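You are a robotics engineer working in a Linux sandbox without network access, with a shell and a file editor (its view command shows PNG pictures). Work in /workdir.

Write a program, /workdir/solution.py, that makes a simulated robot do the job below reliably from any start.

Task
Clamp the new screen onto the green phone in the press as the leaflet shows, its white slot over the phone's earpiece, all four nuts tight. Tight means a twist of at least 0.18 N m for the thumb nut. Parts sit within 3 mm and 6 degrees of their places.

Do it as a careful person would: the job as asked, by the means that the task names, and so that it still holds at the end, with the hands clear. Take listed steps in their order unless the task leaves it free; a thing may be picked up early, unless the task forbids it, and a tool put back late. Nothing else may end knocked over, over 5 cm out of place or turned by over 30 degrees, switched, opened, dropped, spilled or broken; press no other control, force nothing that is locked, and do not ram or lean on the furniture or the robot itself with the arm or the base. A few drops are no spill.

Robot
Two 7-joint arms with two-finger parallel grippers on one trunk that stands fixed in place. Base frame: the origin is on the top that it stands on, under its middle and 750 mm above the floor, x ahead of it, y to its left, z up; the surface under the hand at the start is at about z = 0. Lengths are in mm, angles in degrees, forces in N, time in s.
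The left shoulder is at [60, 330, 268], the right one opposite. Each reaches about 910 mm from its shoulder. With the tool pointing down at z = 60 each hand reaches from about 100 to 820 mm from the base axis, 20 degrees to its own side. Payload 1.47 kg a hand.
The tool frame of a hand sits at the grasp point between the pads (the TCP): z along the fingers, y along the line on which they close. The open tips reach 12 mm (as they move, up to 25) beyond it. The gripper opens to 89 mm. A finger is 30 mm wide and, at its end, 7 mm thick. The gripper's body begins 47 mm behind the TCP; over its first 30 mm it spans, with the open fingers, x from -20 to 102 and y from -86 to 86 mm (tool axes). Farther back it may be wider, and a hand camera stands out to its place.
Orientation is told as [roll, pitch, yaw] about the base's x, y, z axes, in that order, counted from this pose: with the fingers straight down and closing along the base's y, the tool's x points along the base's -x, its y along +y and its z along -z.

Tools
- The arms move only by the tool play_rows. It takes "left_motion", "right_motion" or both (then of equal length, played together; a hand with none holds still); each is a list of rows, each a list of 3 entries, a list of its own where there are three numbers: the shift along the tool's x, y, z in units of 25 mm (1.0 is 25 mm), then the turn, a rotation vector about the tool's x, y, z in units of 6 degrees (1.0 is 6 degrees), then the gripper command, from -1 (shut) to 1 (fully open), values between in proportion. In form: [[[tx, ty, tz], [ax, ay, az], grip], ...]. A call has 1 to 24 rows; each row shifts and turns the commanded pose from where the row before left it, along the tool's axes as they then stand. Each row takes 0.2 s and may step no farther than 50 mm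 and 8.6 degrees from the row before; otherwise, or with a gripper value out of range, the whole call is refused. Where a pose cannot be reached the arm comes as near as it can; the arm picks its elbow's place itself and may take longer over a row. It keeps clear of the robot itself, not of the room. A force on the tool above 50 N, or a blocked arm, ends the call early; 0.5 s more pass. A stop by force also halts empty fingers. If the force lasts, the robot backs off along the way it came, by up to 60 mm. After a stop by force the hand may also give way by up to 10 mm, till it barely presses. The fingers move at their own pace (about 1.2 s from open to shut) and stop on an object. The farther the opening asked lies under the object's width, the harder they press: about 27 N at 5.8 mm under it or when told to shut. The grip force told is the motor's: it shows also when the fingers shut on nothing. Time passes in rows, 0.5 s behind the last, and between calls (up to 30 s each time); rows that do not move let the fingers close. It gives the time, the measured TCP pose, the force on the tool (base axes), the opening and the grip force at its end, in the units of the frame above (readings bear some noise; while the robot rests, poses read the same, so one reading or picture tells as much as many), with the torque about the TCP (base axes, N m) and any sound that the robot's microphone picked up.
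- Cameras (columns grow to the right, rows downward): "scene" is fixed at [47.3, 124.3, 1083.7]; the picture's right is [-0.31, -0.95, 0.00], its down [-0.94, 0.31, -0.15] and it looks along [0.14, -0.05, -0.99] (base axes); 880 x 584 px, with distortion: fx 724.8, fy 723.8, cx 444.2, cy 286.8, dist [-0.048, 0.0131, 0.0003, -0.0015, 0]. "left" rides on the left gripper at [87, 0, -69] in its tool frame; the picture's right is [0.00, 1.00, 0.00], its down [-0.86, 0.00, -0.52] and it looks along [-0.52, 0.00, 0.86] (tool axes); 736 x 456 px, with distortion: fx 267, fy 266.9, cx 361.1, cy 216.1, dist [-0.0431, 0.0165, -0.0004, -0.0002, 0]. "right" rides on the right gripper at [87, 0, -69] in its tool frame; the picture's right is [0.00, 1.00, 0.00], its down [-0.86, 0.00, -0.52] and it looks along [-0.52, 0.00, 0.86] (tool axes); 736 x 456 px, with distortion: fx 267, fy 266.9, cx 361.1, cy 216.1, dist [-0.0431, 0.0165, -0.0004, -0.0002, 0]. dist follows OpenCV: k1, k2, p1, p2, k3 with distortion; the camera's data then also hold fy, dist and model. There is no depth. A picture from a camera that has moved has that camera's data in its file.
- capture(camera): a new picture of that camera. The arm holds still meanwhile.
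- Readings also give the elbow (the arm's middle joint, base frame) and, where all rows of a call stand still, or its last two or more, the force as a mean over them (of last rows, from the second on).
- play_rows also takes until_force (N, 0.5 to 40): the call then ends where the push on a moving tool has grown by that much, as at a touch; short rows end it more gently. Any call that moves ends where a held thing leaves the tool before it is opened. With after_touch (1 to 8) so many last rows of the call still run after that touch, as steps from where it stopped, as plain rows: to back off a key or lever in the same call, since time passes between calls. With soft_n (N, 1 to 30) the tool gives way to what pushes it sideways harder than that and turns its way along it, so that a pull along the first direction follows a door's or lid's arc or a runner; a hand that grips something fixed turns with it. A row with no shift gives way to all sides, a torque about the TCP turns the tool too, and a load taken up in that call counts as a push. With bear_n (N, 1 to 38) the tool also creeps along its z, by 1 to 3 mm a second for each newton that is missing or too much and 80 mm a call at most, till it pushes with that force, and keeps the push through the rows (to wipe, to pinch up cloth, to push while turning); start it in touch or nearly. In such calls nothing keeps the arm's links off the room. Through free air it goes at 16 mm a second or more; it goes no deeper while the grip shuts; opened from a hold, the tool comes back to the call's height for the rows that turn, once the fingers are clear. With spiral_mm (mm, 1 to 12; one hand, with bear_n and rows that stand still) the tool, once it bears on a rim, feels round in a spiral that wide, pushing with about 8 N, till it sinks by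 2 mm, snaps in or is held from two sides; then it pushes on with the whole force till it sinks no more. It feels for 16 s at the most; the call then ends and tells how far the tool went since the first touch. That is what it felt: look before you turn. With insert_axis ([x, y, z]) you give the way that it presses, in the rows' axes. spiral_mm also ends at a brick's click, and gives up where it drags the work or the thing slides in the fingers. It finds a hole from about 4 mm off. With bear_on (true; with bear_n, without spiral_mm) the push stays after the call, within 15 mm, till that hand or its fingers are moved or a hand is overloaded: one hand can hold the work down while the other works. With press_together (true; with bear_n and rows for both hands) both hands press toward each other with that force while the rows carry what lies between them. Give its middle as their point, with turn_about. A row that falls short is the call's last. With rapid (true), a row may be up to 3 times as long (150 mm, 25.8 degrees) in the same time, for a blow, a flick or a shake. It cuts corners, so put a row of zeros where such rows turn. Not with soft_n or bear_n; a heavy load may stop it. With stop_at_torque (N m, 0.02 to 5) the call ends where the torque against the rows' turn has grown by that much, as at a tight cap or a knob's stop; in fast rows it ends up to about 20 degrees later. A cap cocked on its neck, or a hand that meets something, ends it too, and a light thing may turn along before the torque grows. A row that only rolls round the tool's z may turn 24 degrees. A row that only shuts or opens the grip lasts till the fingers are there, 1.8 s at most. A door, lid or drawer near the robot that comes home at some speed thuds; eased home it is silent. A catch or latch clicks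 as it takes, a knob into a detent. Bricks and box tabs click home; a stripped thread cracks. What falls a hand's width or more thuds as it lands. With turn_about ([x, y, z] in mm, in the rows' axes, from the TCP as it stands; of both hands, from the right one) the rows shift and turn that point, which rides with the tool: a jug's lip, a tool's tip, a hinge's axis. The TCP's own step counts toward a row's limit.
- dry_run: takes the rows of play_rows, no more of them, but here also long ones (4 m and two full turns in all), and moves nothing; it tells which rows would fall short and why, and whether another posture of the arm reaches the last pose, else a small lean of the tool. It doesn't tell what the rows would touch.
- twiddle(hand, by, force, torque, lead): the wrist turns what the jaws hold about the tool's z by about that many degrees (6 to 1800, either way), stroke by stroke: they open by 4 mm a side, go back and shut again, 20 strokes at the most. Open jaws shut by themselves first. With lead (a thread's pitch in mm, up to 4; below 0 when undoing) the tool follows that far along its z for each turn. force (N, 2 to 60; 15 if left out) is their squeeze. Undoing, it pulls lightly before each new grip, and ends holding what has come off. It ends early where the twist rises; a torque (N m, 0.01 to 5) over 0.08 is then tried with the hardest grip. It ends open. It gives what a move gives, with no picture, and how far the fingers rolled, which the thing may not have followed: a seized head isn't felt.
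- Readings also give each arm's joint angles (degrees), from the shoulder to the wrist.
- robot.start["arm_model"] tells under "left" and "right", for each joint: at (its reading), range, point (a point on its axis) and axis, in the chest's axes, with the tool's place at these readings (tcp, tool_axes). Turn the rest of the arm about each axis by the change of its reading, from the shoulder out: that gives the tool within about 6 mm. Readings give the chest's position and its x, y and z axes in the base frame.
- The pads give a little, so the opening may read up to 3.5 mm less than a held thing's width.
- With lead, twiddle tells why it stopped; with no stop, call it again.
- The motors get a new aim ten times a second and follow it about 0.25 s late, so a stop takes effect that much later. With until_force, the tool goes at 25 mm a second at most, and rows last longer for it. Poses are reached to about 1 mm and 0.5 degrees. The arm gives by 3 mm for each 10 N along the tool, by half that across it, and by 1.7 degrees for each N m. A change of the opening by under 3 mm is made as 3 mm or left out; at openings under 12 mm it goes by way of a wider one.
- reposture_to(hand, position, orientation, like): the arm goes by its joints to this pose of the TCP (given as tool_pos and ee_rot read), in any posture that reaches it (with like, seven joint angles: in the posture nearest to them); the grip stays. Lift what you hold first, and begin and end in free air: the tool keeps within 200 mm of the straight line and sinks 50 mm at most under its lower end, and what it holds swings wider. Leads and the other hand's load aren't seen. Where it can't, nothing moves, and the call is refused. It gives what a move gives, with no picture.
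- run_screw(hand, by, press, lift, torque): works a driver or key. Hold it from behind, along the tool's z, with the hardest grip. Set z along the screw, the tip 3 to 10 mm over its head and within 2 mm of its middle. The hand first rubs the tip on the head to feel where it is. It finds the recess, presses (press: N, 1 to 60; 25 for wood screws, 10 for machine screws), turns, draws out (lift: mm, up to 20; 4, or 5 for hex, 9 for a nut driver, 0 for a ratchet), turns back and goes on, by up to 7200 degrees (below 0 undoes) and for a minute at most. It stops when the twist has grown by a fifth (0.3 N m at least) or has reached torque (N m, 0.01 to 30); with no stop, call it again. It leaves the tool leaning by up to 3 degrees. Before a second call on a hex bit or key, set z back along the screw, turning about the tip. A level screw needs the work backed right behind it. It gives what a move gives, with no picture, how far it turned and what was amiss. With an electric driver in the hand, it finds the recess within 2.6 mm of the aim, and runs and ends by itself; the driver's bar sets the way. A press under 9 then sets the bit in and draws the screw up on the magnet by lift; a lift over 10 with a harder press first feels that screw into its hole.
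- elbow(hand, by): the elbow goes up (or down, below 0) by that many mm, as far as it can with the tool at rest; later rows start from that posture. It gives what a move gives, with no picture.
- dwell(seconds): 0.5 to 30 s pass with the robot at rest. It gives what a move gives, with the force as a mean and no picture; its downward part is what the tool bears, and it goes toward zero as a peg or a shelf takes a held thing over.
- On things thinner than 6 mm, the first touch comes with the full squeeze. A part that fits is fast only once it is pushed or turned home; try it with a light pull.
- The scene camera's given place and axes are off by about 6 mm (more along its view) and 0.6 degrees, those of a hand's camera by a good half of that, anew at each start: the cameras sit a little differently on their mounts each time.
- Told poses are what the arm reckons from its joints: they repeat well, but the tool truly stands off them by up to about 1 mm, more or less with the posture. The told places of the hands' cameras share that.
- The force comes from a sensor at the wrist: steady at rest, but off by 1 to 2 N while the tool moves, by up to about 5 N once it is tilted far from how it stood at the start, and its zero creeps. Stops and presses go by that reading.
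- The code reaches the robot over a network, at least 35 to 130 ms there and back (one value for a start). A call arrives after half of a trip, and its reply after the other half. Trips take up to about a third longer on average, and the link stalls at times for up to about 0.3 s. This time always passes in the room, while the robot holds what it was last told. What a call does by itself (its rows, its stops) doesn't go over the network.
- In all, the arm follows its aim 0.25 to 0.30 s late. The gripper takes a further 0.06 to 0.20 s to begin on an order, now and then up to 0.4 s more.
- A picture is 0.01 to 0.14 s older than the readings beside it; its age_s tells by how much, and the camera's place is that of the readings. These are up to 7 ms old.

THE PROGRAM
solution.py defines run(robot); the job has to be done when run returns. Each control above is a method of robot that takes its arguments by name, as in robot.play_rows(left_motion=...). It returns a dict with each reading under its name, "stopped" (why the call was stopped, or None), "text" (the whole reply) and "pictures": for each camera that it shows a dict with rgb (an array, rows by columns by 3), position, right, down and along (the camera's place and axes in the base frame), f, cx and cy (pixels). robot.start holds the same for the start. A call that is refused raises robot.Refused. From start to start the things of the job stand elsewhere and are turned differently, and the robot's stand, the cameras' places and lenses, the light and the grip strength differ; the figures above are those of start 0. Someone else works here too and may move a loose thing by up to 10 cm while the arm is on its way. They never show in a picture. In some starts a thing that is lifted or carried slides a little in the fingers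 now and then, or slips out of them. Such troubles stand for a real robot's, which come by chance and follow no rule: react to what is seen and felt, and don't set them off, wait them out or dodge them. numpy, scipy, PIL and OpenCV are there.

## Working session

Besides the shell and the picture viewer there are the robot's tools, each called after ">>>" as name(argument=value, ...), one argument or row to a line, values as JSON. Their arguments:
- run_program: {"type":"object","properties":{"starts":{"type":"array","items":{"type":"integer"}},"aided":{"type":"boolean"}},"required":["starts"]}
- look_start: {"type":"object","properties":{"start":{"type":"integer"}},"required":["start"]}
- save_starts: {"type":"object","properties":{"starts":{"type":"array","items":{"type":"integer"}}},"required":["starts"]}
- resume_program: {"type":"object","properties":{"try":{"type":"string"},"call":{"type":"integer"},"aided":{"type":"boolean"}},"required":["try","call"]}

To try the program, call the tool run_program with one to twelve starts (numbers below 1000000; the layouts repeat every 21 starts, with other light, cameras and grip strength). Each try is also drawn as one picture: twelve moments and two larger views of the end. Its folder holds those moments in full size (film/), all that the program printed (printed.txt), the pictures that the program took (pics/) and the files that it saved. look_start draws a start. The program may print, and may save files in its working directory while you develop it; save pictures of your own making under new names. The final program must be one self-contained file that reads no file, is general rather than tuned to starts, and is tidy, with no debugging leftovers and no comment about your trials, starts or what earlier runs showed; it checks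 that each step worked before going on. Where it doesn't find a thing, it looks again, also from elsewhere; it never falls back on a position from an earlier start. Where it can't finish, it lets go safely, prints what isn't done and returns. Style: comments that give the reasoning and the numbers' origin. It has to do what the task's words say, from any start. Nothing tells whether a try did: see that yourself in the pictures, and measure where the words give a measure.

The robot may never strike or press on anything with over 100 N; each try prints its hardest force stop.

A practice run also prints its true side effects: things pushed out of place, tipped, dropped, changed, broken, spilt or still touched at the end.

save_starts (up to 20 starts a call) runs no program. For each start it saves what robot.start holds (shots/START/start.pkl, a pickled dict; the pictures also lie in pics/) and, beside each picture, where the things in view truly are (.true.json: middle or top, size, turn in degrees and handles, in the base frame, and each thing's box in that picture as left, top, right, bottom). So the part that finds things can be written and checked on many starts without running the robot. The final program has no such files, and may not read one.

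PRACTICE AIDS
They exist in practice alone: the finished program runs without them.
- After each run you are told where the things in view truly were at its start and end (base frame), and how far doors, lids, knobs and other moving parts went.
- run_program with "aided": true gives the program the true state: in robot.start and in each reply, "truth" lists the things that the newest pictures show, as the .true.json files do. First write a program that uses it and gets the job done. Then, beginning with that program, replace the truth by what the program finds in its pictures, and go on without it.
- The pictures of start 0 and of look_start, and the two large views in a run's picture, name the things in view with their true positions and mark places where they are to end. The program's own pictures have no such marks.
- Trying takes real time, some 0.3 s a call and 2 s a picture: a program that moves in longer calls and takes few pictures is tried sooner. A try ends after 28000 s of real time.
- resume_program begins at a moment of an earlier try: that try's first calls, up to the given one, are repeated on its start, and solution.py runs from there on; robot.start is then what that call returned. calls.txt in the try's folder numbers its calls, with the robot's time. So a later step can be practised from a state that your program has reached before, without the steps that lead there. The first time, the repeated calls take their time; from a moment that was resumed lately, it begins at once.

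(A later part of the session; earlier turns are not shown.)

```bash
cd /workdir; cat src/h_*.py
```

```text
# --------------------------------------------------------------------------------------
# The bench: what is where, as the hands' cameras show it.
# --------------------------------------------------------------------------------------

KIT = {'press': 1, 'stop': 4, 'pad': 1, 'phone': 1, 'screen': 1, 'plate': 1, 'bar': 2, 'washer': 4, 'nut': 4}
ROUND = range(0, 360, 30)
# The leaflet's steps in their order. Each seat is (x, y, z, the yaws that are right) on the press;
# each z is the one before plus that part's height, the screen lying sunk in the phone's rim.
SEATS = {
    'stop': [(*peg, BASE_TOP, (90 * k,)) for k, peg in enumerate(PEGS)],
    'pad': [(0, 0, BASE_TOP, (0, 180))],
    'phone': [(0, 0, 20.0, (0, 180))],
    'screen': [(0, 0, 26.0, (0, 180))],
    'plate': [(0, 0, 28.0, (0, 180))],
    'bar': [(x, 0, 38.0, (90, 270)) for x in (40, -40)],
    'washer': [(*stud, 50.0, ROUND) for stud in STUDS],
    'nut': [(*stud, 54.0, ROUND) for stud in STUDS],
}
# Where the cameras look straight down from for a survey, as (x, y, the tool's yaw), 420 mm up.
# Together they show all that the arms reach, most of it from three sides or more.
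SURVEY = {'right': ((330, -20, -90), (380, -330, -90), (300, -170, 180), (370, -170, 0)),
          'left': ((330, 20, 90), (380, 330, 90), (300, 560, 180), (330, 200, 180), (370, 500, 0))}
# In a close view a mm is two or three pixels; the search for edges narrows through these.
CLOSE = (6, 4, 3, 2, 1.5, 1.5)


def overhead(x, y, yaw, z):
    """The tool's pose that has its camera look straight down from that place."""
    return upright(x, y, yaw, z) @ DOWN @ turn(y=31) @ shift(*-place_of(CAMERA))


class Bench:
    def __init__(self, robot):
        readings = dict(robot.start)
        self.arms = [Arm(robot, side, readings) for side in ('right', 'left')]
        for arm, other in zip(self.arms, self.arms[::-1]):
            # From the other arm's shoulder and elbow, which bulge, the robot keeps some 35 mm more.
            arm.strangers = np.r_[POLE, np.c_[other.links.balls(other.rest_posture)[0], RADII + 35 * (np.arange(len(RADII)) > 2)]]
        feet = [(FOOT, shift(*column)) for column in COLUMNS]
        self.fixed = self.own_body = stamp(np.zeros(CELLS.shape[:2], np.float32), [(MAST, np.eye(4)), *feet])
        self.foreign = np.full_like(self.fixed, TALL)
        self.parts, self.lost, self.unseen, self.press = [], [], (), None
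        self.supports, self.rail_yaw, self.surveys = {}, 0.0, 0

    def heights(self, *without):
        return stamp(self.fixed, [*self.supports.values(), *self.others(*without)])

    def room(self, *without):
        return Room(self.heights(*without))

    def others(self, *parts):
        return [part.thing for part in self.parts if part not in parts]

    def seated(self, kind):
        return [part for part in self.parts if part.kind == kind and part.seat is not None]

    def loose(self, kind):
        return [part for part in self.parts if part.kind == kind and part.seat is None]

    def goals(self, kind):
        """The free seats of a kind, as (seat, pose) for every pose in which a part is right there."""
        if kind == 'screen':
            # It goes into the phone's rim; the slot and the earpiece are both at their part's +x end.
            return [(0, raised(phone.pose, SEATS['screen'][0][2] - SEATS['phone'][0][2])) for phone in self.seated('phone')]
        taken = [part.seat for part in self.seated(kind)]
        return [(seat, self.press.pose @ upright(x, y, yaw, z)) for seat, (x, y, z, yaws) in enumerate(SEATS[kind])
                for yaw in yaws if seat not in taken]

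    def use(self, arm):
        """Gets the other arm out of this one's way."""
        for other in self.arms:
            if other is not arm:
                other.park(self.room())

    def seat_of(self, kind, pose):
        """The free seat that a part at this pose sits in, by the task's 3 mm and 6 degrees; or None."""
        for seat, goal in self.goals(kind):
            x, y, z, *tilt, yaw = untwist(inverse(goal) @ pose)
            if (np.hypot(x, y) < 3 and -2.5 < z < 2.5 + THREAD * (kind == 'nut') and norm(tilt) < 4
                    and abs(yaw) < (16 if kind in ('washer', 'nut') else 6)):
                return seat
        return None

    def survey_views(self):
        """Views of the whole table; each survey takes them from somewhat other places than the one before."""
        room, views, offset = self.room(), [], 40 * (self.surveys % 3)
        self.surveys += 1
        for arm in sorted(self.arms, key=lambda arm: arm.parked):
            self.use(arm)
            arm.set_opening(OPEN)
            goals = [overhead(x + offset / 2, y - offset * arm.outward, yaw, 420) for x, y, yaw in SURVEY[arm.side]]
            for goal, posture in zip(goals, arm.links.postures(goals, arm.strangers)[0]):
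                with contextlib.suppress(OutOfReach):
                    arm.travel(goal, posture, room)
                    views.append(arm.look())
        return views

    def look_around(self, point, arms=None, height=150):
        """Views of a place from three sides, by the arm that gets nearest to being straight over it."""
        room, offers = self.room(), []
        shifts = lattice((-60, 0, 60, 120), (-120, -60, 0, 60, 120), (0, 70, 190))
        for arm in arms or self.arms:
            stations = []
            for side in (0, 120, 240):
                tools = np.array([upright(point[0] + x, point[1] + y, side + yaw, height + z) @ DOWN
                                  for x, y, z in shifts for yaw in (-30, 30)])
                # A view may be taken from farther off, so it needn't come as near to the other arm as a grasp may.
                postures, strains = arm.links.postures(tools, arm.strangers + (0, 0, 0, 25))
                costs = np.where(room.clearance(tools, OPEN) > 30, 2 * strains, np.inf)
                costs += norm(tools[:, :3, 3] - (*point[:2], height)) / 25
                stations.append((costs.min(), tools[costs.argmin()], postures[costs.argmin()]))
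            offers.append((sum(min(cost, 100) for cost, _, _ in stations) + 2 * arm.parked, arm, stations))
        _, arm, stations = min(offers, key=lambda offer: offer[0])
        self.use(arm)
        arm.set_opening(OPEN)
        views = []
        for cost, tool, posture in sorted(stations, key=lambda station: station[2][6]):
            with contextlib.suppress(OutOfReach):
                if cost < np.inf:
                    arm.travel(tool, posture, room)
                    views.append(arm.look())
        return views

    def first_survey(self):
        """Finds the kit and calibrates the cameras on it."""
        for arm in self.arms:
            arm.attempt(at_least(arm.aim, TALL + 75))
        views, mounts = [], [arm.mount for arm in self.arms]
        for _ in range(2):
            views += self.survey_views()
            for mount in mounts:
                learn_wood(mount, [view for view in views if view.mount is mount])
            # The large parts show even through uncalibrated cameras, and calibrate them for the small ones.
            large = choose(candidates(('press', 'pad', 'phone', 'screen', 'plate', 'bar'), views), KIT)
            calibrate(mounts, views, large, (8, 6, 4, 3, 2, 1.5))
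            found = calibrate(mounts, views, choose(candidates(KIT, views), KIT), (3, 2, 1.5))
            note('FOUND', len(found))
            if len(found) == sum(KIT.values()):
                break
        self.parts = [Part(kind, pose) for kind, pose in found]
        self.unseen = [kind for kind in KIT if len(self.loose(kind)) < KIT[kind]]
        if not self.loose('press'):
            raise Setback('the press base is nowhere to be seen')
        self.press = self.loose('press')[0]
        self.map_table(views)
        # From far off, a camera's place can't well be told from its tilt; close views of the press settle that.
        for arm in sorted(self.arms, key=lambda arm: arm.parked):
            views += self.look_around(place_of(self.press.pose), [arm], 115)
        for part, (_, pose) in zip(self.parts, calibrate(mounts, views, found, (8, 6, 4, 3, 2, 1.5))):
            part.pose = pose

    def map_table(self, views=()):
        """Maps all that stands on the table besides the kit."""
        # The stand and the rail are wood themselves; they are known by what lies on them, and remembered.
        for screen in (part for part in self.loose('screen') if on_support('screen', part.pose)):
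            self.supports.setdefault('stand', (STAND, raised(screen.pose, -screen.pose[2, 3])))
        washers = np.array([place_of(part.pose) for part in self.loose('washer') if on_support('washer', part.pose)])
        if len(washers) > 1 and 'rail' not in self.supports:
            along = np.linalg.svd(washers - washers.mean(0))[2][0]
            self.rail_yaw = np.degrees(np.arctan2(along[1], along[0]))
            self.supports['rail'] = RAIL, upright(*washers.mean(0)[:2], self.rail_yaw)
        if views:
            # What a later survey shows more than the first is only a part that isn't where it was.
            self.foreign = np.minimum(self.foreign, carve(views, self.others()))
        self.fixed = np.where(self.own_body > 0, self.own_body, wall_up(open_ends(lean_leaflets(wary(self.foreign, self.others())))))

    def lose(self, part):
        """Notes that a part is somewhere near its pose, and has to be searched for."""
        self.parts.remove(part)
        self.lost.append(part)

    def sightings(self, kind, views, box, count):
        """Where the views show a part of that kind besides the known ones, as (grade, pose), best first."""
        name, others = COLOUR[kind], self.others()
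        press = [part.thing for part in self.parts if part is self.press or part.seat is not None]
        alike = [part.thing for part in self.parts if COLOUR[part.kind] == name and (part.seat is None or name != 'grey')]
        for view in views:
            view.seek_colour(kind, press)
        # It lies on the table or on something known, but not on a peg or a stud.
        tops = stamp(np.zeros_like(self.fixed), others)
        ground = sample(ndimage.grey_opening(tops, 7), cells_of(grid(box, CELL))[..., ::-1], smooth=cv2.INTER_NEAREST)
        top = top_view(views, ['sought'], box, CELL, ground + HEIGHT[kind] / 2, alike)['sought']
        found = []
        for _, x, y, yaw in spots(top, 1 - top, box, CELL, SIZES[name], count):
            near = norm(CELLS[..., :2] - (x, y)) < WIDTH[kind] / 2
            # What stood there besides the kit from the first is another's, unless the first survey missed a part.
            if near.any() and np.median(self.foreign[near & (self.own_body == 0)].tolist() or 0) < (STUD_TOP if kind in self.unseen else 1):
                levels = np.percentile(tops[near], (10, 50, 90), method='nearest').round(1)
                levels = {*levels, *(level for level in LEVELS.get(kind, ()) if level > levels[0])}
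                found.append(fit_fallen(kind, [upright(x, y, yaw, level) for level in sorted(levels)], views, others, alike))
        for _, goal in {seat: (seat, goal) for seat, goal in self.goals(kind)}.values():
            for lift in (0, 4, 8) if kind in ('washer', 'nut') else (0,):
                pose, edges = fit_facing(kind, raised(goal, lift), best_views(views, goal), others, (1, 1, 2, 0, 0, 2))
                found.append((0.9 * edges * credit(kind, pose, best_views(views, goal), others), pose))
        note('sightings', *(np.r_[grade, place_of(pose), lean_of(pose) * np.sign(pose[2, 2])] for grade, pose in sorted(found, key=lambda entry: -entry[0])[:3]))
        return sorted(found, key=lambda entry: -entry[0])

    def look_for(self, part, point):
        """Whether a lost part is found round that point. Of a part that is there, 0.6 to 0.9 of the
        edges show in their places; of one that isn't, up to 0.3 by chance."""
        for _ in range(2):
            box = np.repeat(point[:2], 2) + (-170, 170, -170, 170)
            views = self.look_around(point)
            grade, pose = next(iter(self.sightings(part.kind, views, box, 5) if views else ()), (0, None))
            if not 0.25 < grade < 0.65 or norm(place_of(pose)[:2] - point[:2]) < 50:
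                break
            point = place_of(pose)
        if grade > 0.5:
            part.pose, part.seat, part.fast = pose, self.seat_of(part.kind, pose), False
            self.parts.append(part)
            note('REFOUND', part.kind, place_of(pose), np.degrees(np.arccos(pose[2, 2])), part.seat, grade, truth(self.arms[self.arms[0].parked], part.kind, place_of(pose)))
            self.check_neighbours(part, views)
        return grade > 0.5

    def check_neighbours(self, fallen, views):
        """A part that falls may knock the loose ones near it aside."""
        for part in [part for part in self.parts if part not in (fallen, self.press) and part.seat is None]:
            sights = [Sight(view, *part.thing, self.others(part)) for view in views]
            if norm(place_of(part.pose) - place_of(fallen.pose)) < 130 and max(sight.share for sight in sights) > 0.4:
                agree = fit_edges(part.kind, part.pose, views, self.others(part), (1, 1, 0, 0, 0, 1))[1]
                note('neighbour', part.kind, agree)
                if agree < 0.45:
                    self.lose(part)

    def search(self, part):
        """Finds a part again: round where it was last, if that is known, and then all over the table."""
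        if part.pose is not None and self.look_for(part, place_of(part.pose)):
            return self.map_table()
        views = self.survey_views()
        for grade, pose in self.sightings(part.kind, views, TABLE, 10)[:3]:
            if grade > 0.05 and self.look_for(part, place_of(pose)):
                return self.map_table(views)
        raise Setback(f'a {part.kind} is nowhere to be seen')

    def follow(self, part, view, whole=False):
        """Measures a part anew in a close view, and makes sure that it is still there. Close by the fingers and
        in their shade fewer of its edges show; which way round it lies can only be told from the whole of it."""
        spin = 0 if part.kind in ('nut', 'washer') and lean_of(part.pose) < 4 else 3
        pose, agree = fit_edges(part.kind, part.pose, [view], self.others(part), (2, 2, 0, 0, 0, spin), CLOSE)
        facing = heading(part.kind, pose, [view]) if whole else 0
        note('follow', untwist(inverse(part.pose) @ pose)[[0, 1, 5]], agree, facing)
        if agree < (0.45 if whole else 0.33) or apart(pose, part.pose)[0] > 6 or facing < -1:
            raise Setback(f'the {part.kind} is not where it was')
        part.pose = pose

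    def move_press(self, pose):
        motion = pose @ inverse(self.press.pose)
        for part in self.parts:
            if part is self.press or part.seat is not None:
                part.pose = motion @ part.pose

    def follow_press(self, view):
        """Measures the press anew, by its own edges and by those of the stops, which sit on it without play."""
        before = self.press.pose
        members = [(part, inverse(before) @ part.pose) for part in (self.press, *self.seated('stop'))]
        sights = [Sight(view, SHAPES[part.kind], part.pose, self.others(part)) for part, _ in members]
        pose = before @ twist(adjust(sights, lambda x: [(before @ twist(x) @ place, None) for _, place in members],
                                     (2, 2, 0.7, 0, 0, 1.5), CLOSE))
        agree = np.average([agreement([sight], pose @ place) for sight, (_, place) in zip(sights, members)],
                           weights=[len(sight.points) + 1e-6 for sight in sights])
        note('press', untwist(inverse(before) @ pose)[[0, 1, 5]], pose[2, 3], agree)
        if agree < 0.25:
            raise PressMoved('the press is not where it was')
        # The press stands on the table: what it seems to be off that is an error of distance along the view.
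        along = view.pose[:3, 2]
        self.move_press(frame(-pose[2, 3] * along / along[2]) @ pose)

    def find_press(self):
        """Finds the press again, with all that sits on it. Its two ends are alike."""
        before = self.press.pose
        box = np.repeat(place_of(before)[:2], 2) + (-250, 250, -250, 250)
        for grade, _, pose in candidates(('press',), self.look_around(place_of(before), height=220), box)[:1]:
            note('PRESS', grade, place_of(pose))
            self.move_press(min((pose, pose @ turn(z=180)), key=lambda pose: apart(pose, before)[1]))
```

```bash
cd /workdir; cat src/g_*.py src/i_*.py
```

```text
# --------------------------------------------------------------------------------------
# Plans: which hand takes a part, by which grasp, and along which way it is carried.
# --------------------------------------------------------------------------------------

WIDTH = {'stop': 32, 'pad': 62, 'phone': 64, 'screen': 61, 'plate': 62, 'bar': 24, 'washer': 20, 'nut': 28}
FLAT = ('pad', 'phone', 'screen', 'plate', 'bar')
# How high the fingertips are over a part's underside. The screen and the washers are so thin that
# the tips reach past them, beside the stand and the rail.
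TIPS = {'stop': 4.0, 'pad': 1.5, 'phone': 1.5, 'screen': -2.7, 'plate': 2.0, 'bar': 2.5, 'washer': -1.5, 'nut': 4.0}
# The fingers close on the middle of a part's sides, or of a nut's rim.
GRIP_HEIGHT = {**{kind: height / 2 for kind, height in HEIGHT.items()}, 'nut': 11.0}
# A carried part stays this high: over every loose thing (19 mm), and over the studs at the press.
CARRY, OVER_STUDS = 28.0, STUD_TOP + 9
# The height at which a part that comes down first meets the press: a peg, the stops or the studs.
ENTRY = {'stop': PEG_TOP, **dict.fromkeys(('pad', 'phone', 'screen', 'plate'), BASE_TOP + HEIGHT['stop']),
         **dict.fromkeys(('bar', 'washer', 'nut'), STUD_TOP)}
# The studs are M8, and a nut that is set on one stands this far over its seat.
PITCH, THREAD = 1.25, 8.5


class Part:
    def __init__(self, kind, pose):
        self.kind, self.pose = kind, pose
        # `fast` is for the screen that has been rubbed into its rim, and for a nut that has proved tight.
        self.seat, self.relays, self.fast = None, 0, False
        # Whether it has proved to lie so that it can't be grasped.
        self.stubborn = False

    @property
    def thing(self):
        return SHAPES[self.kind], self.pose


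Grasp = collections.namedtuple('Grasp', 'tool width cost plain')
Pick = collections.namedtuple('Pick', 'cost key grasp opening posture')
Plan = collections.namedtuple('Plan', 'cost key arm part grasp opening posture goal seat')


def drop_gap(kind):
    """Tips that reach past a thin part stop short of what it is laid on, and it falls the rest."""
    return {'screen': 5.0, 'washer': 2.0}.get(kind, 0.0)


def tipped(pose):
    """Whether a part lies on its side or its head; from under 40 degrees a nut falls back on its foot."""
    return pose[2, 2] < np.cos(np.radians(40))


def on_support(kind, pose):
    return kind in LEVELS and abs(pose[2, 3] - LEVELS[kind][0]) < 0.01 and lean_of(pose) < 0.1


def propped(kind, pose):
    """Whether a part has fallen on something, or leans on it."""
    return not on_support(kind, pose) and (lean_of(pose) > 2 or lowest_point(kind, pose) > 1)


def lowest_tip(tips, width):
    """The height of the fingers' lowest corner, `tips` being the pose of the point between their ends."""
    return apply(tips, at_height(oblong(30, width + 15), 0))[:, 2].min()


def pinches(kind, pose, rail_yaw):
    """Where the fingers can close on a part, as (x, y, bearing, width, cost, the leans allowed) in its own frame."""
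    # A leaning pad holds a thin part by one corner only.
    most = 60 if HEIGHT[kind] > 10 else 30 if HEIGHT[kind] > 5 else 0
    leans = range(-most, most + 1, 15)
    if kind == 'stop':
        # In line with an arm, from its end to the socket's outer face; across the corners; and across an
        # arm's end, where the fingers have to keep off the other arm: set back, or leaning in from outside.
        return [(-3.5, -8, 90, 32, 0, leans), (-8, -3.5, 0, 32, 0, leans),
                (-4, -4, 45, 33.9, 1, leans), (-11.5, -11.5, 135, 35.4, 1.5, leans),
                (-3.5, -27, 0, 9, 2.5, (0,)), (-27, -3.5, 90, 9, 2.5, (0,)),
                (-3.5, -19, 0, 9, 1, (45, 60)), (-19, -3.5, 90, 9, 1, (-45, -60))]
    if kind == 'screen' and not on_support(kind, pose):
        # The pads end 1.5 mm short of the tips. On a flat top only a corner of them gets down to the
        # screen's edge, as the tips are rounded there; and a corner holds it only at its middle.
        return [(0, 0, 90, WIDTH[kind], -1, (30, -30)), (0, 0, 90, WIDTH[kind], 1, (15, -15, 45, -45)),
                *((x, 0, 90, WIDTH[kind], 5 * (lean_of(pose) < 3), (0,)) for x in (0, 25, -25))]
    if kind not in ('washer', 'nut'):
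        return [(x, 0, 90, WIDTH[kind], abs(x) / 12, leans) for x in (0, 10, -10, 25, -25, 42, -42, 56, -56)]
    level = np.degrees(np.arctan2(pose[2, 1], pose[2, 0])) + 90
    if lean_of(pose) > 40:
        bearings = [level]
    elif on_support(kind, pose):
        bearings = [rail_yaw - yaw_of(pose) + 90]
    else:
        bearings = np.arange(0, 180, 30) + level * (lean_of(pose) > 4)
    return [(0, 0, bearing, WIDTH[kind], 0, leans) for bearing in bearings]


def finger_places(kind, width, lean, room):
    """Where the tips can be, as (aside, depth, cost), from a point on the part that is `room` over the floor."""
    if not lean:
        # Taken by its upper half or with the fingers set aside, a part needs less room, but may slide less before it falls.
        deep = GRIP_HEIGHT[kind] - TIPS[kind]
        return ([(0, deep, 0)] + [(0, GRIP_HEIGHT[kind] - HEIGHT[kind] / 2, 1.5)] * int(HEIGHT[kind] > 6)
                + [(aside, deep, 2) for aside in (10, -10) if kind in ('stop', 'nut', 'washer') and width > 10])
    # Leaning about the closing axis keeps the pads flat on the part, but lowers one corner of the tips. That
    # corner goes under the point, so that the point is well within the pads; or, to save room, it stays behind.
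    sine, cosine = np.sin(np.radians(abs(lean))), np.cos(np.radians(lean))
    depth = min(5, room / (sine + cosine))
    return ([(np.sign(lean) * max(15 - (room - depth * cosine) / sine, 0), depth, abs(lean) / 12)] * (width > 10)
            + [(0, 0, abs(lean) / 12 + 1)] * (kind == 'stop'))


def grasps(kind, pose, rail_yaw):
    """The tool's poses in the part's frame. Only plain ones, square to a level part, are sure enough
    for the press; the others are for getting a part out of a tight place or back on its feet."""
    floor = max(lowest_point(kind, pose), 0) + (TIPS[kind] if on_support(kind, pose) else np.clip(TIPS[kind], 0.7, 1.5))
    found = []
    for (x, y, bearing, width, cost, leans), way in itertools.product(pinches(kind, pose, rail_yaw), (1, -1)):
        closing = way * (pose @ turn(z=bearing))[:3, 0]
        down = -pose[:3, 2] * np.sign(pose[2, 2]) if lean_of(pose) < 40 else unit(closing * closing[2] - (0, 0, 1))
        pinch = frame(apply(pose, (x, y, GRIP_HEIGHT[kind])), np.c_[np.cross(closing, down), closing, down])
        for lean in way * np.array(leans) if abs(closing[2]) < 0.65 and (len(leans) > 2 or not tipped(pose)) else ():
            for aside, depth, extra in finger_places(kind, width, lean, pinch[2, 3] - floor):
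                tips = pinch @ turn(y=lean) @ shift(aside, 0, depth)
                tips = raised(tips, max(floor - lowest_tip(tips, width), 0))
                # Raised clear of the table, the pads must still cover a third of the part's sides.
                if (inverse(tips) @ pinch)[2, 3] < HEIGHT[kind] / 6:
                    square = lean == aside == 0 or kind == 'screen'
                    plain = square and abs(x) < 28 and bearing % 90 * (kind == 'stop') == 0 and pose[2, 2] > 0.998
                    found.append(Grasp(inverse(pose) @ tips @ shift(z=-tip_reach(width)), width, cost + extra, plain))
    return found


def pick_options(arm, part, room, rail_yaw, plain):
    """The grasps that the arm can make, the easiest first."""
    open_grasps = {k: grasp for k, grasp in enumerate(grasps(part.kind, part.pose, rail_yaw)) if grasp.plain or not plain}
    fitting = []
    # The fingers come in with 6 mm of play on each side, or with less where neighbours are close.
    for (play, cost), width in itertools.product(((6, 0), (3, 1.5), (2, 4)), {grasp.width for grasp in open_grasps.values()}):
        keys = [k for k, grasp in open_grasps.items() if grasp.width == width]
        tools = np.reshape([part.pose @ open_grasps[k].tool for k in keys], (-1, 4, 4))
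        for k in itertools.compress(keys, room.fits(tools, width, play, tight=play < 3)):
            grasp = open_grasps.pop(k)
            fitting.append((grasp.cost + cost, k, grasp, width + 2 * play))
    if not fitting:
        return []
    postures, strains = arm.approaches(np.array([part.pose @ grasp.tool for _, _, grasp, _ in fitting]))
    spot = tuple((place_of(part.pose) // 20).tolist())
    return sorted((Pick(cost + strain, (arm.side, spot, k, plain), grasp, opening, posture)
                   for (cost, k, grasp, opening), posture, strain in zip(fitting, postures, strains) if strain < np.inf),
                  key=lambda pick: pick.cost)


def pair_up(arm, part, picks, goals_for, room, seated):
    """Plans that join each pick with those of its goals, each a (seat, part's pose, cost), that the same hand can reach."""
    pairs = [(pick, goal) for pick in picks for goal in goals_for(pick.grasp)]
    tools = np.array([raised(pose, drop_gap(part.kind) * seated) @ pick.grasp.tool for pick, (_, pose, _) in pairs])
    widths, free = np.array([pick.grasp.width for pick, _ in pairs]), np.zeros(len(pairs), bool)
    for width in set(widths):
        free[widths == width] = room.fits(tools[widths == width], width, 5, tight=seated)
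    fitting = np.flatnonzero(free)
    if not len(fitting):
        return []
    # Many pairs end in the same pose of the tool.
    _, first, same = np.unique(tools[fitting].reshape(-1, 16).round(2), axis=0, return_index=True, return_inverse=True)
    postures, strains = arm.approaches(tools[fitting][first])
    return [Plan(pick.cost + cost + strains[k] + norm(place_of(pose) - place_of(part.pose)) / 500
                 + abs(postures[k, 6] - pick.posture[6]) / 300 + 0.5 * arm.parked,
                 pick.key, arm, part, pick.grasp, pick.opening, pick.posture, pose, seat)
            for (pick, (seat, pose, cost)), k in zip((pairs[i] for i in fitting), same.ravel()) if strains[k] < np.inf]


def find_way(plan, room):
    """The tool's poses from a plan's grasp to straight over its goal; or None.

    The way is as low as the room allows, and over bare wood where it can be, so that a part that falls does no harm.
    """
    arm, width, start, end = plan.arm, plan.grasp.width, plan.part.pose @ plan.grasp.tool, plan.goal @ plan.grasp.tool
    load, shares = apply(inverse(plan.grasp.tool), underside(plan.part.kind)), np.linspace(0, 1, 49)
    last_height = CARRY if plan.seat is None else ENTRY[plan.part.kind] + 9
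    # A hand that has ducked under something first backs out.
    backing = np.array([backed(start, by) for by in np.linspace(0, HOVER, 11)])
    backing = backing[:1 + np.argmax(room.clearance(backing, width, load, closely=True) > -20)]
    start = backing[-1]
    yaw = yaw_of(end @ inverse(start))
    rest = untwist(inverse(turn(z=yaw) @ start) @ end) * (0, 0, 0, 1, 1, 1)
    line = place_of(end) - place_of(start)
    aside = unit(np.cross((0, 0, 1), line))
    ways = []
    # The hand turns the short or the long way round, at any stage of a straight or a bowed way.
    for total, (early, late), bow in itertools.product((yaw, yaw - np.copysign(360, yaw)),
                                                       ((0, 1), (0.4, 1), (0, 0.6), (0.35, 0.65)),
                                                       (0, 35, -35, 70, -70, 110, -110, 170, -170, 260, -260)):
        turned = ramp(shares, early, late)
        poses = np.tile(np.eye(4), (len(shares), 1, 1))
        poses[:, :3, :3] = (Rotation.from_rotvec(np.outer(turned, (0, 0, total)), degrees=True).as_matrix() @ start[:3, :3]
                            @ Rotation.from_rotvec(np.outer(turned, rest[3:]), degrees=True).as_matrix())
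        poses[:, :3, 3] = place_of(start) + np.outer(shares, line) + np.outer(4 * bow * shares * (1 - shares), aside)
        lowest = (poses[:, 2, :3] @ load.T).min(1) + poses[:, 2, 3]
        run = np.r_[0, norm(np.diff(poses[:, :2, 3], axis=0)).cumsum()]
        # Where the part starts from, it may be closer to things than it is allowed to come on its way.
        need = 8 - room.clearance(poses, width, load)
        need[run < 12] = 8 - room.clearance(poses[run < 12], width, load, closely=True)
        heights = poses[:, 2, 3] + np.maximum(need, CARRY - lowest)
        heights[-1] = max(heights[-1], poses[-1, 2, 3] + last_height - lowest[-1])
        heights = (ndimage.maximum_filter1d(heights, 3) - abs(run[:, None] - run)).max(1)
        lowest, poses[:, 2, 3] = lowest + heights - poses[:, 2, 3], heights
        if lowest.max() < 190:
            over_things = (heights_at(room.wide, placed(load, poses)) > 0).mean(1)[1:] @ np.diff(run)
            ways.append((run[-1] / 300 + over_things / 25 + abs(total) / 180 + (late - early < 1) / 10
                         + lowest.mean() / 15 + lowest.max() / 60, poses))
    if not ways:
        return None
    costs, ways = map(np.array, zip(*sorted(ways, key=lambda way: way[0])))
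    # Follow each way with the joints, from the grasp to the part's goal.
    joints, worst = np.tile(plan.posture, (len(ways), 1)), np.zeros(len(ways))
    for poses in [*np.swapaxes(ways, 0, 1)[::2], np.tile(end, (len(ways), 1, 1))]:
        joints, reached = arm.links.solve(poses, joints, 4)
        worst = np.maximum(worst, np.where(reached, arm.links.strain(joints, arm.strangers), np.inf))
    best = (costs + worst).argmin()
    if worst[best] == np.inf:
        return None
    kept = [*backing[1:], ways[best, 0]]
    for pose, following in zip(ways[best, 1:], ways[best, 2:]):
        distance, angle = apart(kept[-1], following)
        if distance > 28 or angle > 7.5:
            kept.append(pose)
    return kept + [ways[best, -1]]


def layings(part, grasp, as_it_is):
    """The attitudes, each with a cost, in which to let go of a part on the table.

    The hand turns a tipped part about the closing axis, by a quarter turn at most: from its head to its
    side, or from its side to its foot. It needn't go quite all the way, as the part falls the rest.
    """
    up, own_z = part.pose[2, :3], np.array((0, 0, 1))
    side = np.cross(own_z, grasp.tool[:3, 1])
    if not tipped(part.pose):
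        ups = [(own_z, 0)]
    elif as_it_is:
        ups = [(up, 0)]
    elif up[2] < -0.7:
        ups = [(way * side - np.tan(np.radians(short)) * own_z, short / 12) for way in (1, -1) for short in (0, 14)]
    else:
        ups = [(own_z + np.tan(np.radians(short)) * np.sign(up @ side) * side, short / 12) for short in (0, 14, 28)]
    for up, cost in ups:
        pose = lying(part.kind, up)
        # Where a fingertip touches first, the part drops the rest.
        drop = max(0.7 - lowest_tip(pose @ grasp.tool @ shift(z=tip_reach(grasp.width)), grasp.width), 0)
        if drop < 5 and lean_of(pose @ grasp.tool) < 63 and (pose @ grasp.tool)[2, 2] < 0:
            yield raised(pose, drop), cost + drop / 4 * tipped(part.pose)


def slides(kind, pose, room):
    """The shifts that take a flat part to bare wood with room for the fingers: first those that go
    downhill and cross least. None runs it further into anything."""
    points, level = underside(kind) * (1, 1, 0), upright(*place_of(pose)[:2], yaw_of(pose))
    roomy = np.r_[points, points * (1, 1 + 20 / WIDTH[kind], 0)]
    found = []
    for way in unit(disc(1)):
        poses = np.array([shift(*by * way) @ level for by in range(0, 190, 5)])
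        under = heights_at(room.near, placed(points, poses)).mean(1)
        taller = (heights_at(room.wide, placed(points, poses)) > apply(pose, points)[:, 2].max() + 2).mean(1)
        # The part lags behind the fingers, and what it leans on may come along: it goes 20 mm farther than it must.
        clear = np.flatnonzero(np.convolve(room.headroom(room.wide, roomy, poses) >= 0, np.ones(5))[:len(poses)] == 5).tolist()
        if clear and under[:clear[0]].max() < under[0] + 1 and taller[:clear[0]].max() < taller[0] + 0.04:
            found.append((under[:clear[0]].sum() + clear[0] - 40 * way @ pose[:2, 2], 5 * clear[0] * way))
    return [shift(*by) for _, by in sorted(found, key=lambda entry: entry[0])]


def free_spots(kind, heights, start, end, shoulders):
    """Places on bare wood with room for a part and the fingers, those with the least detour first.

    They keep 280 mm from the shoulders: nearer to its own foot, an arm has to contort itself.
    """
    free = ((ndimage.distance_transform_edt(heights <= 0) * CELL > WIDTH[kind] / 2 + 22)
            & (ndimage.distance_transform_edt(heights <= STUD_TOP) * CELL > 100))
    spots = CELLS[free][:, :2]
    spots = spots[np.all([norm(spots - shoulder[:2]) > 280 for shoulder in shoulders], 0)]
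    spots = spots[np.argsort(norm(spots - start[:2, 3]) + norm(spots - end[:2, 3]))]
    while len(spots):
        yield spots[0]
        spots = spots[norm(spots - spots[0]) > 45]


class Planner:
    """Chooses the next part's trip: right to its seat, or by way of the table where no hand can make that."""

    def __init__(self, bench):
        self.bench, self.failures = bench, collections.Counter()

    def handicap(self, key):
        """A plan that has failed comes last, and that arm's others at the same spot are suspect too."""
        return 10 * self.failures[key] + 1.5 * sum(count for other, count in self.failures.items() if other[:2] == key[:2])

    def direct_plans(self, part, pose=None):
        """The plans that take a part, from where it is or from `pose`, right to a seat."""
        bench, trial = self.bench, part if pose is None else Part(part.kind, pose)
        room, goals = bench.room(part), [(seat, pose, 0) for seat, pose in bench.goals(part.kind)]
        return [plan for arm in bench.arms for plan in pair_up(
            arm, trial, pick_options(arm, trial, room, bench.rail_yaw, plain=True), lambda grasp: goals, room, True)]

    def way_for(self, plan):
        return find_way(plan, self.bench.room(plan.part))

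    def first_workable(self, plans, limit=np.inf, also=lambda plan: True):
        plans = sorted((plan._replace(cost=plan.cost + self.handicap(plan.key)) for plan in plans), key=lambda plan: plan.cost)
        return next((plan for plan in plans[:16] if plan.cost < limit and also(plan) and self.way_for(plan)), None)

    def table_plans(self, part, picks, away_from=(), as_it_is=True):
        """For one free spot after the other, the plans that lay the part down there."""
        bench = self.bench
        heights = stamp(bench.heights(part), away_from)
        room, shoulders = Room(heights), [arm.links.shoulder for arm in bench.arms]
        for x, y in itertools.islice(free_spots(part.kind, heights, part.pose, bench.press.pose, shoulders), 16):
            def goals_for(grasp, x=x, y=y):
                goals = [(None, upright(x, y, yaw) @ pose, cost) for pose, cost in layings(part, grasp, as_it_is) for yaw in ROUND]
                poses = np.reshape([pose for _, pose, _ in goals], (-1, 4, 4))
                return itertools.compress(goals, room.headroom(room.wide, underside(part.kind), poses)
                                          >= room.headroom(0 * heights, underside(part.kind), poses) - 1)
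            yield [plan for arm in picks for plan in pair_up(arm, part, picks[arm], goals_for, room, False)]

    def any_picks(self, part, room, limit=np.inf, as_it_is=True):
        """For each arm its few best grasps, plain or not, by which the part can be laid down."""
        picks = {}
        for arm in self.bench.arms:
            offers = ((pick.cost + self.handicap(pick.key) + min((cost for _, cost in layings(part, pick.grasp, as_it_is)), default=np.inf), pick)
                      for pick in pick_options(arm, part, room, self.bench.rail_yaw, plain=False))
            picks[arm] = [pick for cost, pick in sorted(offers, key=lambda offer: offer[0]) if cost < limit][:8]
        return picks

    def relay_plan(self, part, limit, away_from=(), as_it_is=True):
        """A plan that lays a part down where a hand can take it on to its seat at less than that cost."""
        @functools.lru_cache(maxsize=None)
        def leads_on(x, y, yaw):
            return any(onward.cost < limit for onward in self.direct_plans(part, upright(x, y, yaw)))

        def useful(plan):
            return limit == np.inf or tipped(part.pose) or leads_on(*plan.goal[:2, 3].round(), round(yaw_of(plan.goal)))
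        picks = self.any_picks(part, self.bench.room(part), limit + 1, as_it_is)
        found = (self.first_workable(plans, limit + 2, useful) for plans in self.table_plans(part, picks, away_from, as_it_is))
        return next(filter(None, found), None) if any(picks.values()) else None

    def clearing_plan(self, part):
        """A plan that moves a neighbour without which a part could be grasped."""
        for other in self.bench.parts:
            # The screen and the washers are thin, and better left on their stand and their rail.
            if (other is not part and other.seat is None and other.kind not in ('press', 'screen', 'washer')
                    and apart(other.pose, part.pose)[0] < 160):
                if any(self.any_picks(part, self.bench.room(part, other), 7).values()):
                    plan = self.relay_plan(other, np.inf, [(Shape().solid(prism(disc(220), 0, 1)), part.pose)])
                    if plan:
                        return plan
        return None

    def easiest(self, parts):
        """The easiest way to get on with one of these parts. Costs under 4 are those of relaxed postures with room to spare."""
        direct = [plan for part in parts for plan in self.direct_plans(part)]
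        for limit in (4, 7, 12):
            yield self.first_workable(direct, limit)
            for part in parts:
                # A tipped part is turned over; only where there is no room for that is it first moved as it lies.
                if tipped(part.pose):
                    yield self.relay_plan(part, limit + 3, as_it_is=False)
                if part.relays < (1 if tipped(part.pose) else 2) and (limit > 4 or not tipped(part.pose)) or limit == 12:
                    yield self.relay_plan(part, limit - 0.5)
            for part in parts if limit == 7 and not direct else ():
                yield self.clearing_plan(part)
        yield self.first_workable(direct)
        for part in parts:
            yield self.relay_plan(part, np.inf, as_it_is=False)

    def choose(self, kind):
        """The next trip for that kind, or None. A part that has fallen on something comes first: it may be in the way."""
        parts = self.bench.loose(kind)
        astray = [part for part in parts if lowest_point(kind, part.pose) > 3 and not on_support(kind, part.pose)]
        return next(filter(None, itertools.chain(self.easiest(astray), self.easiest(parts))), None)
```

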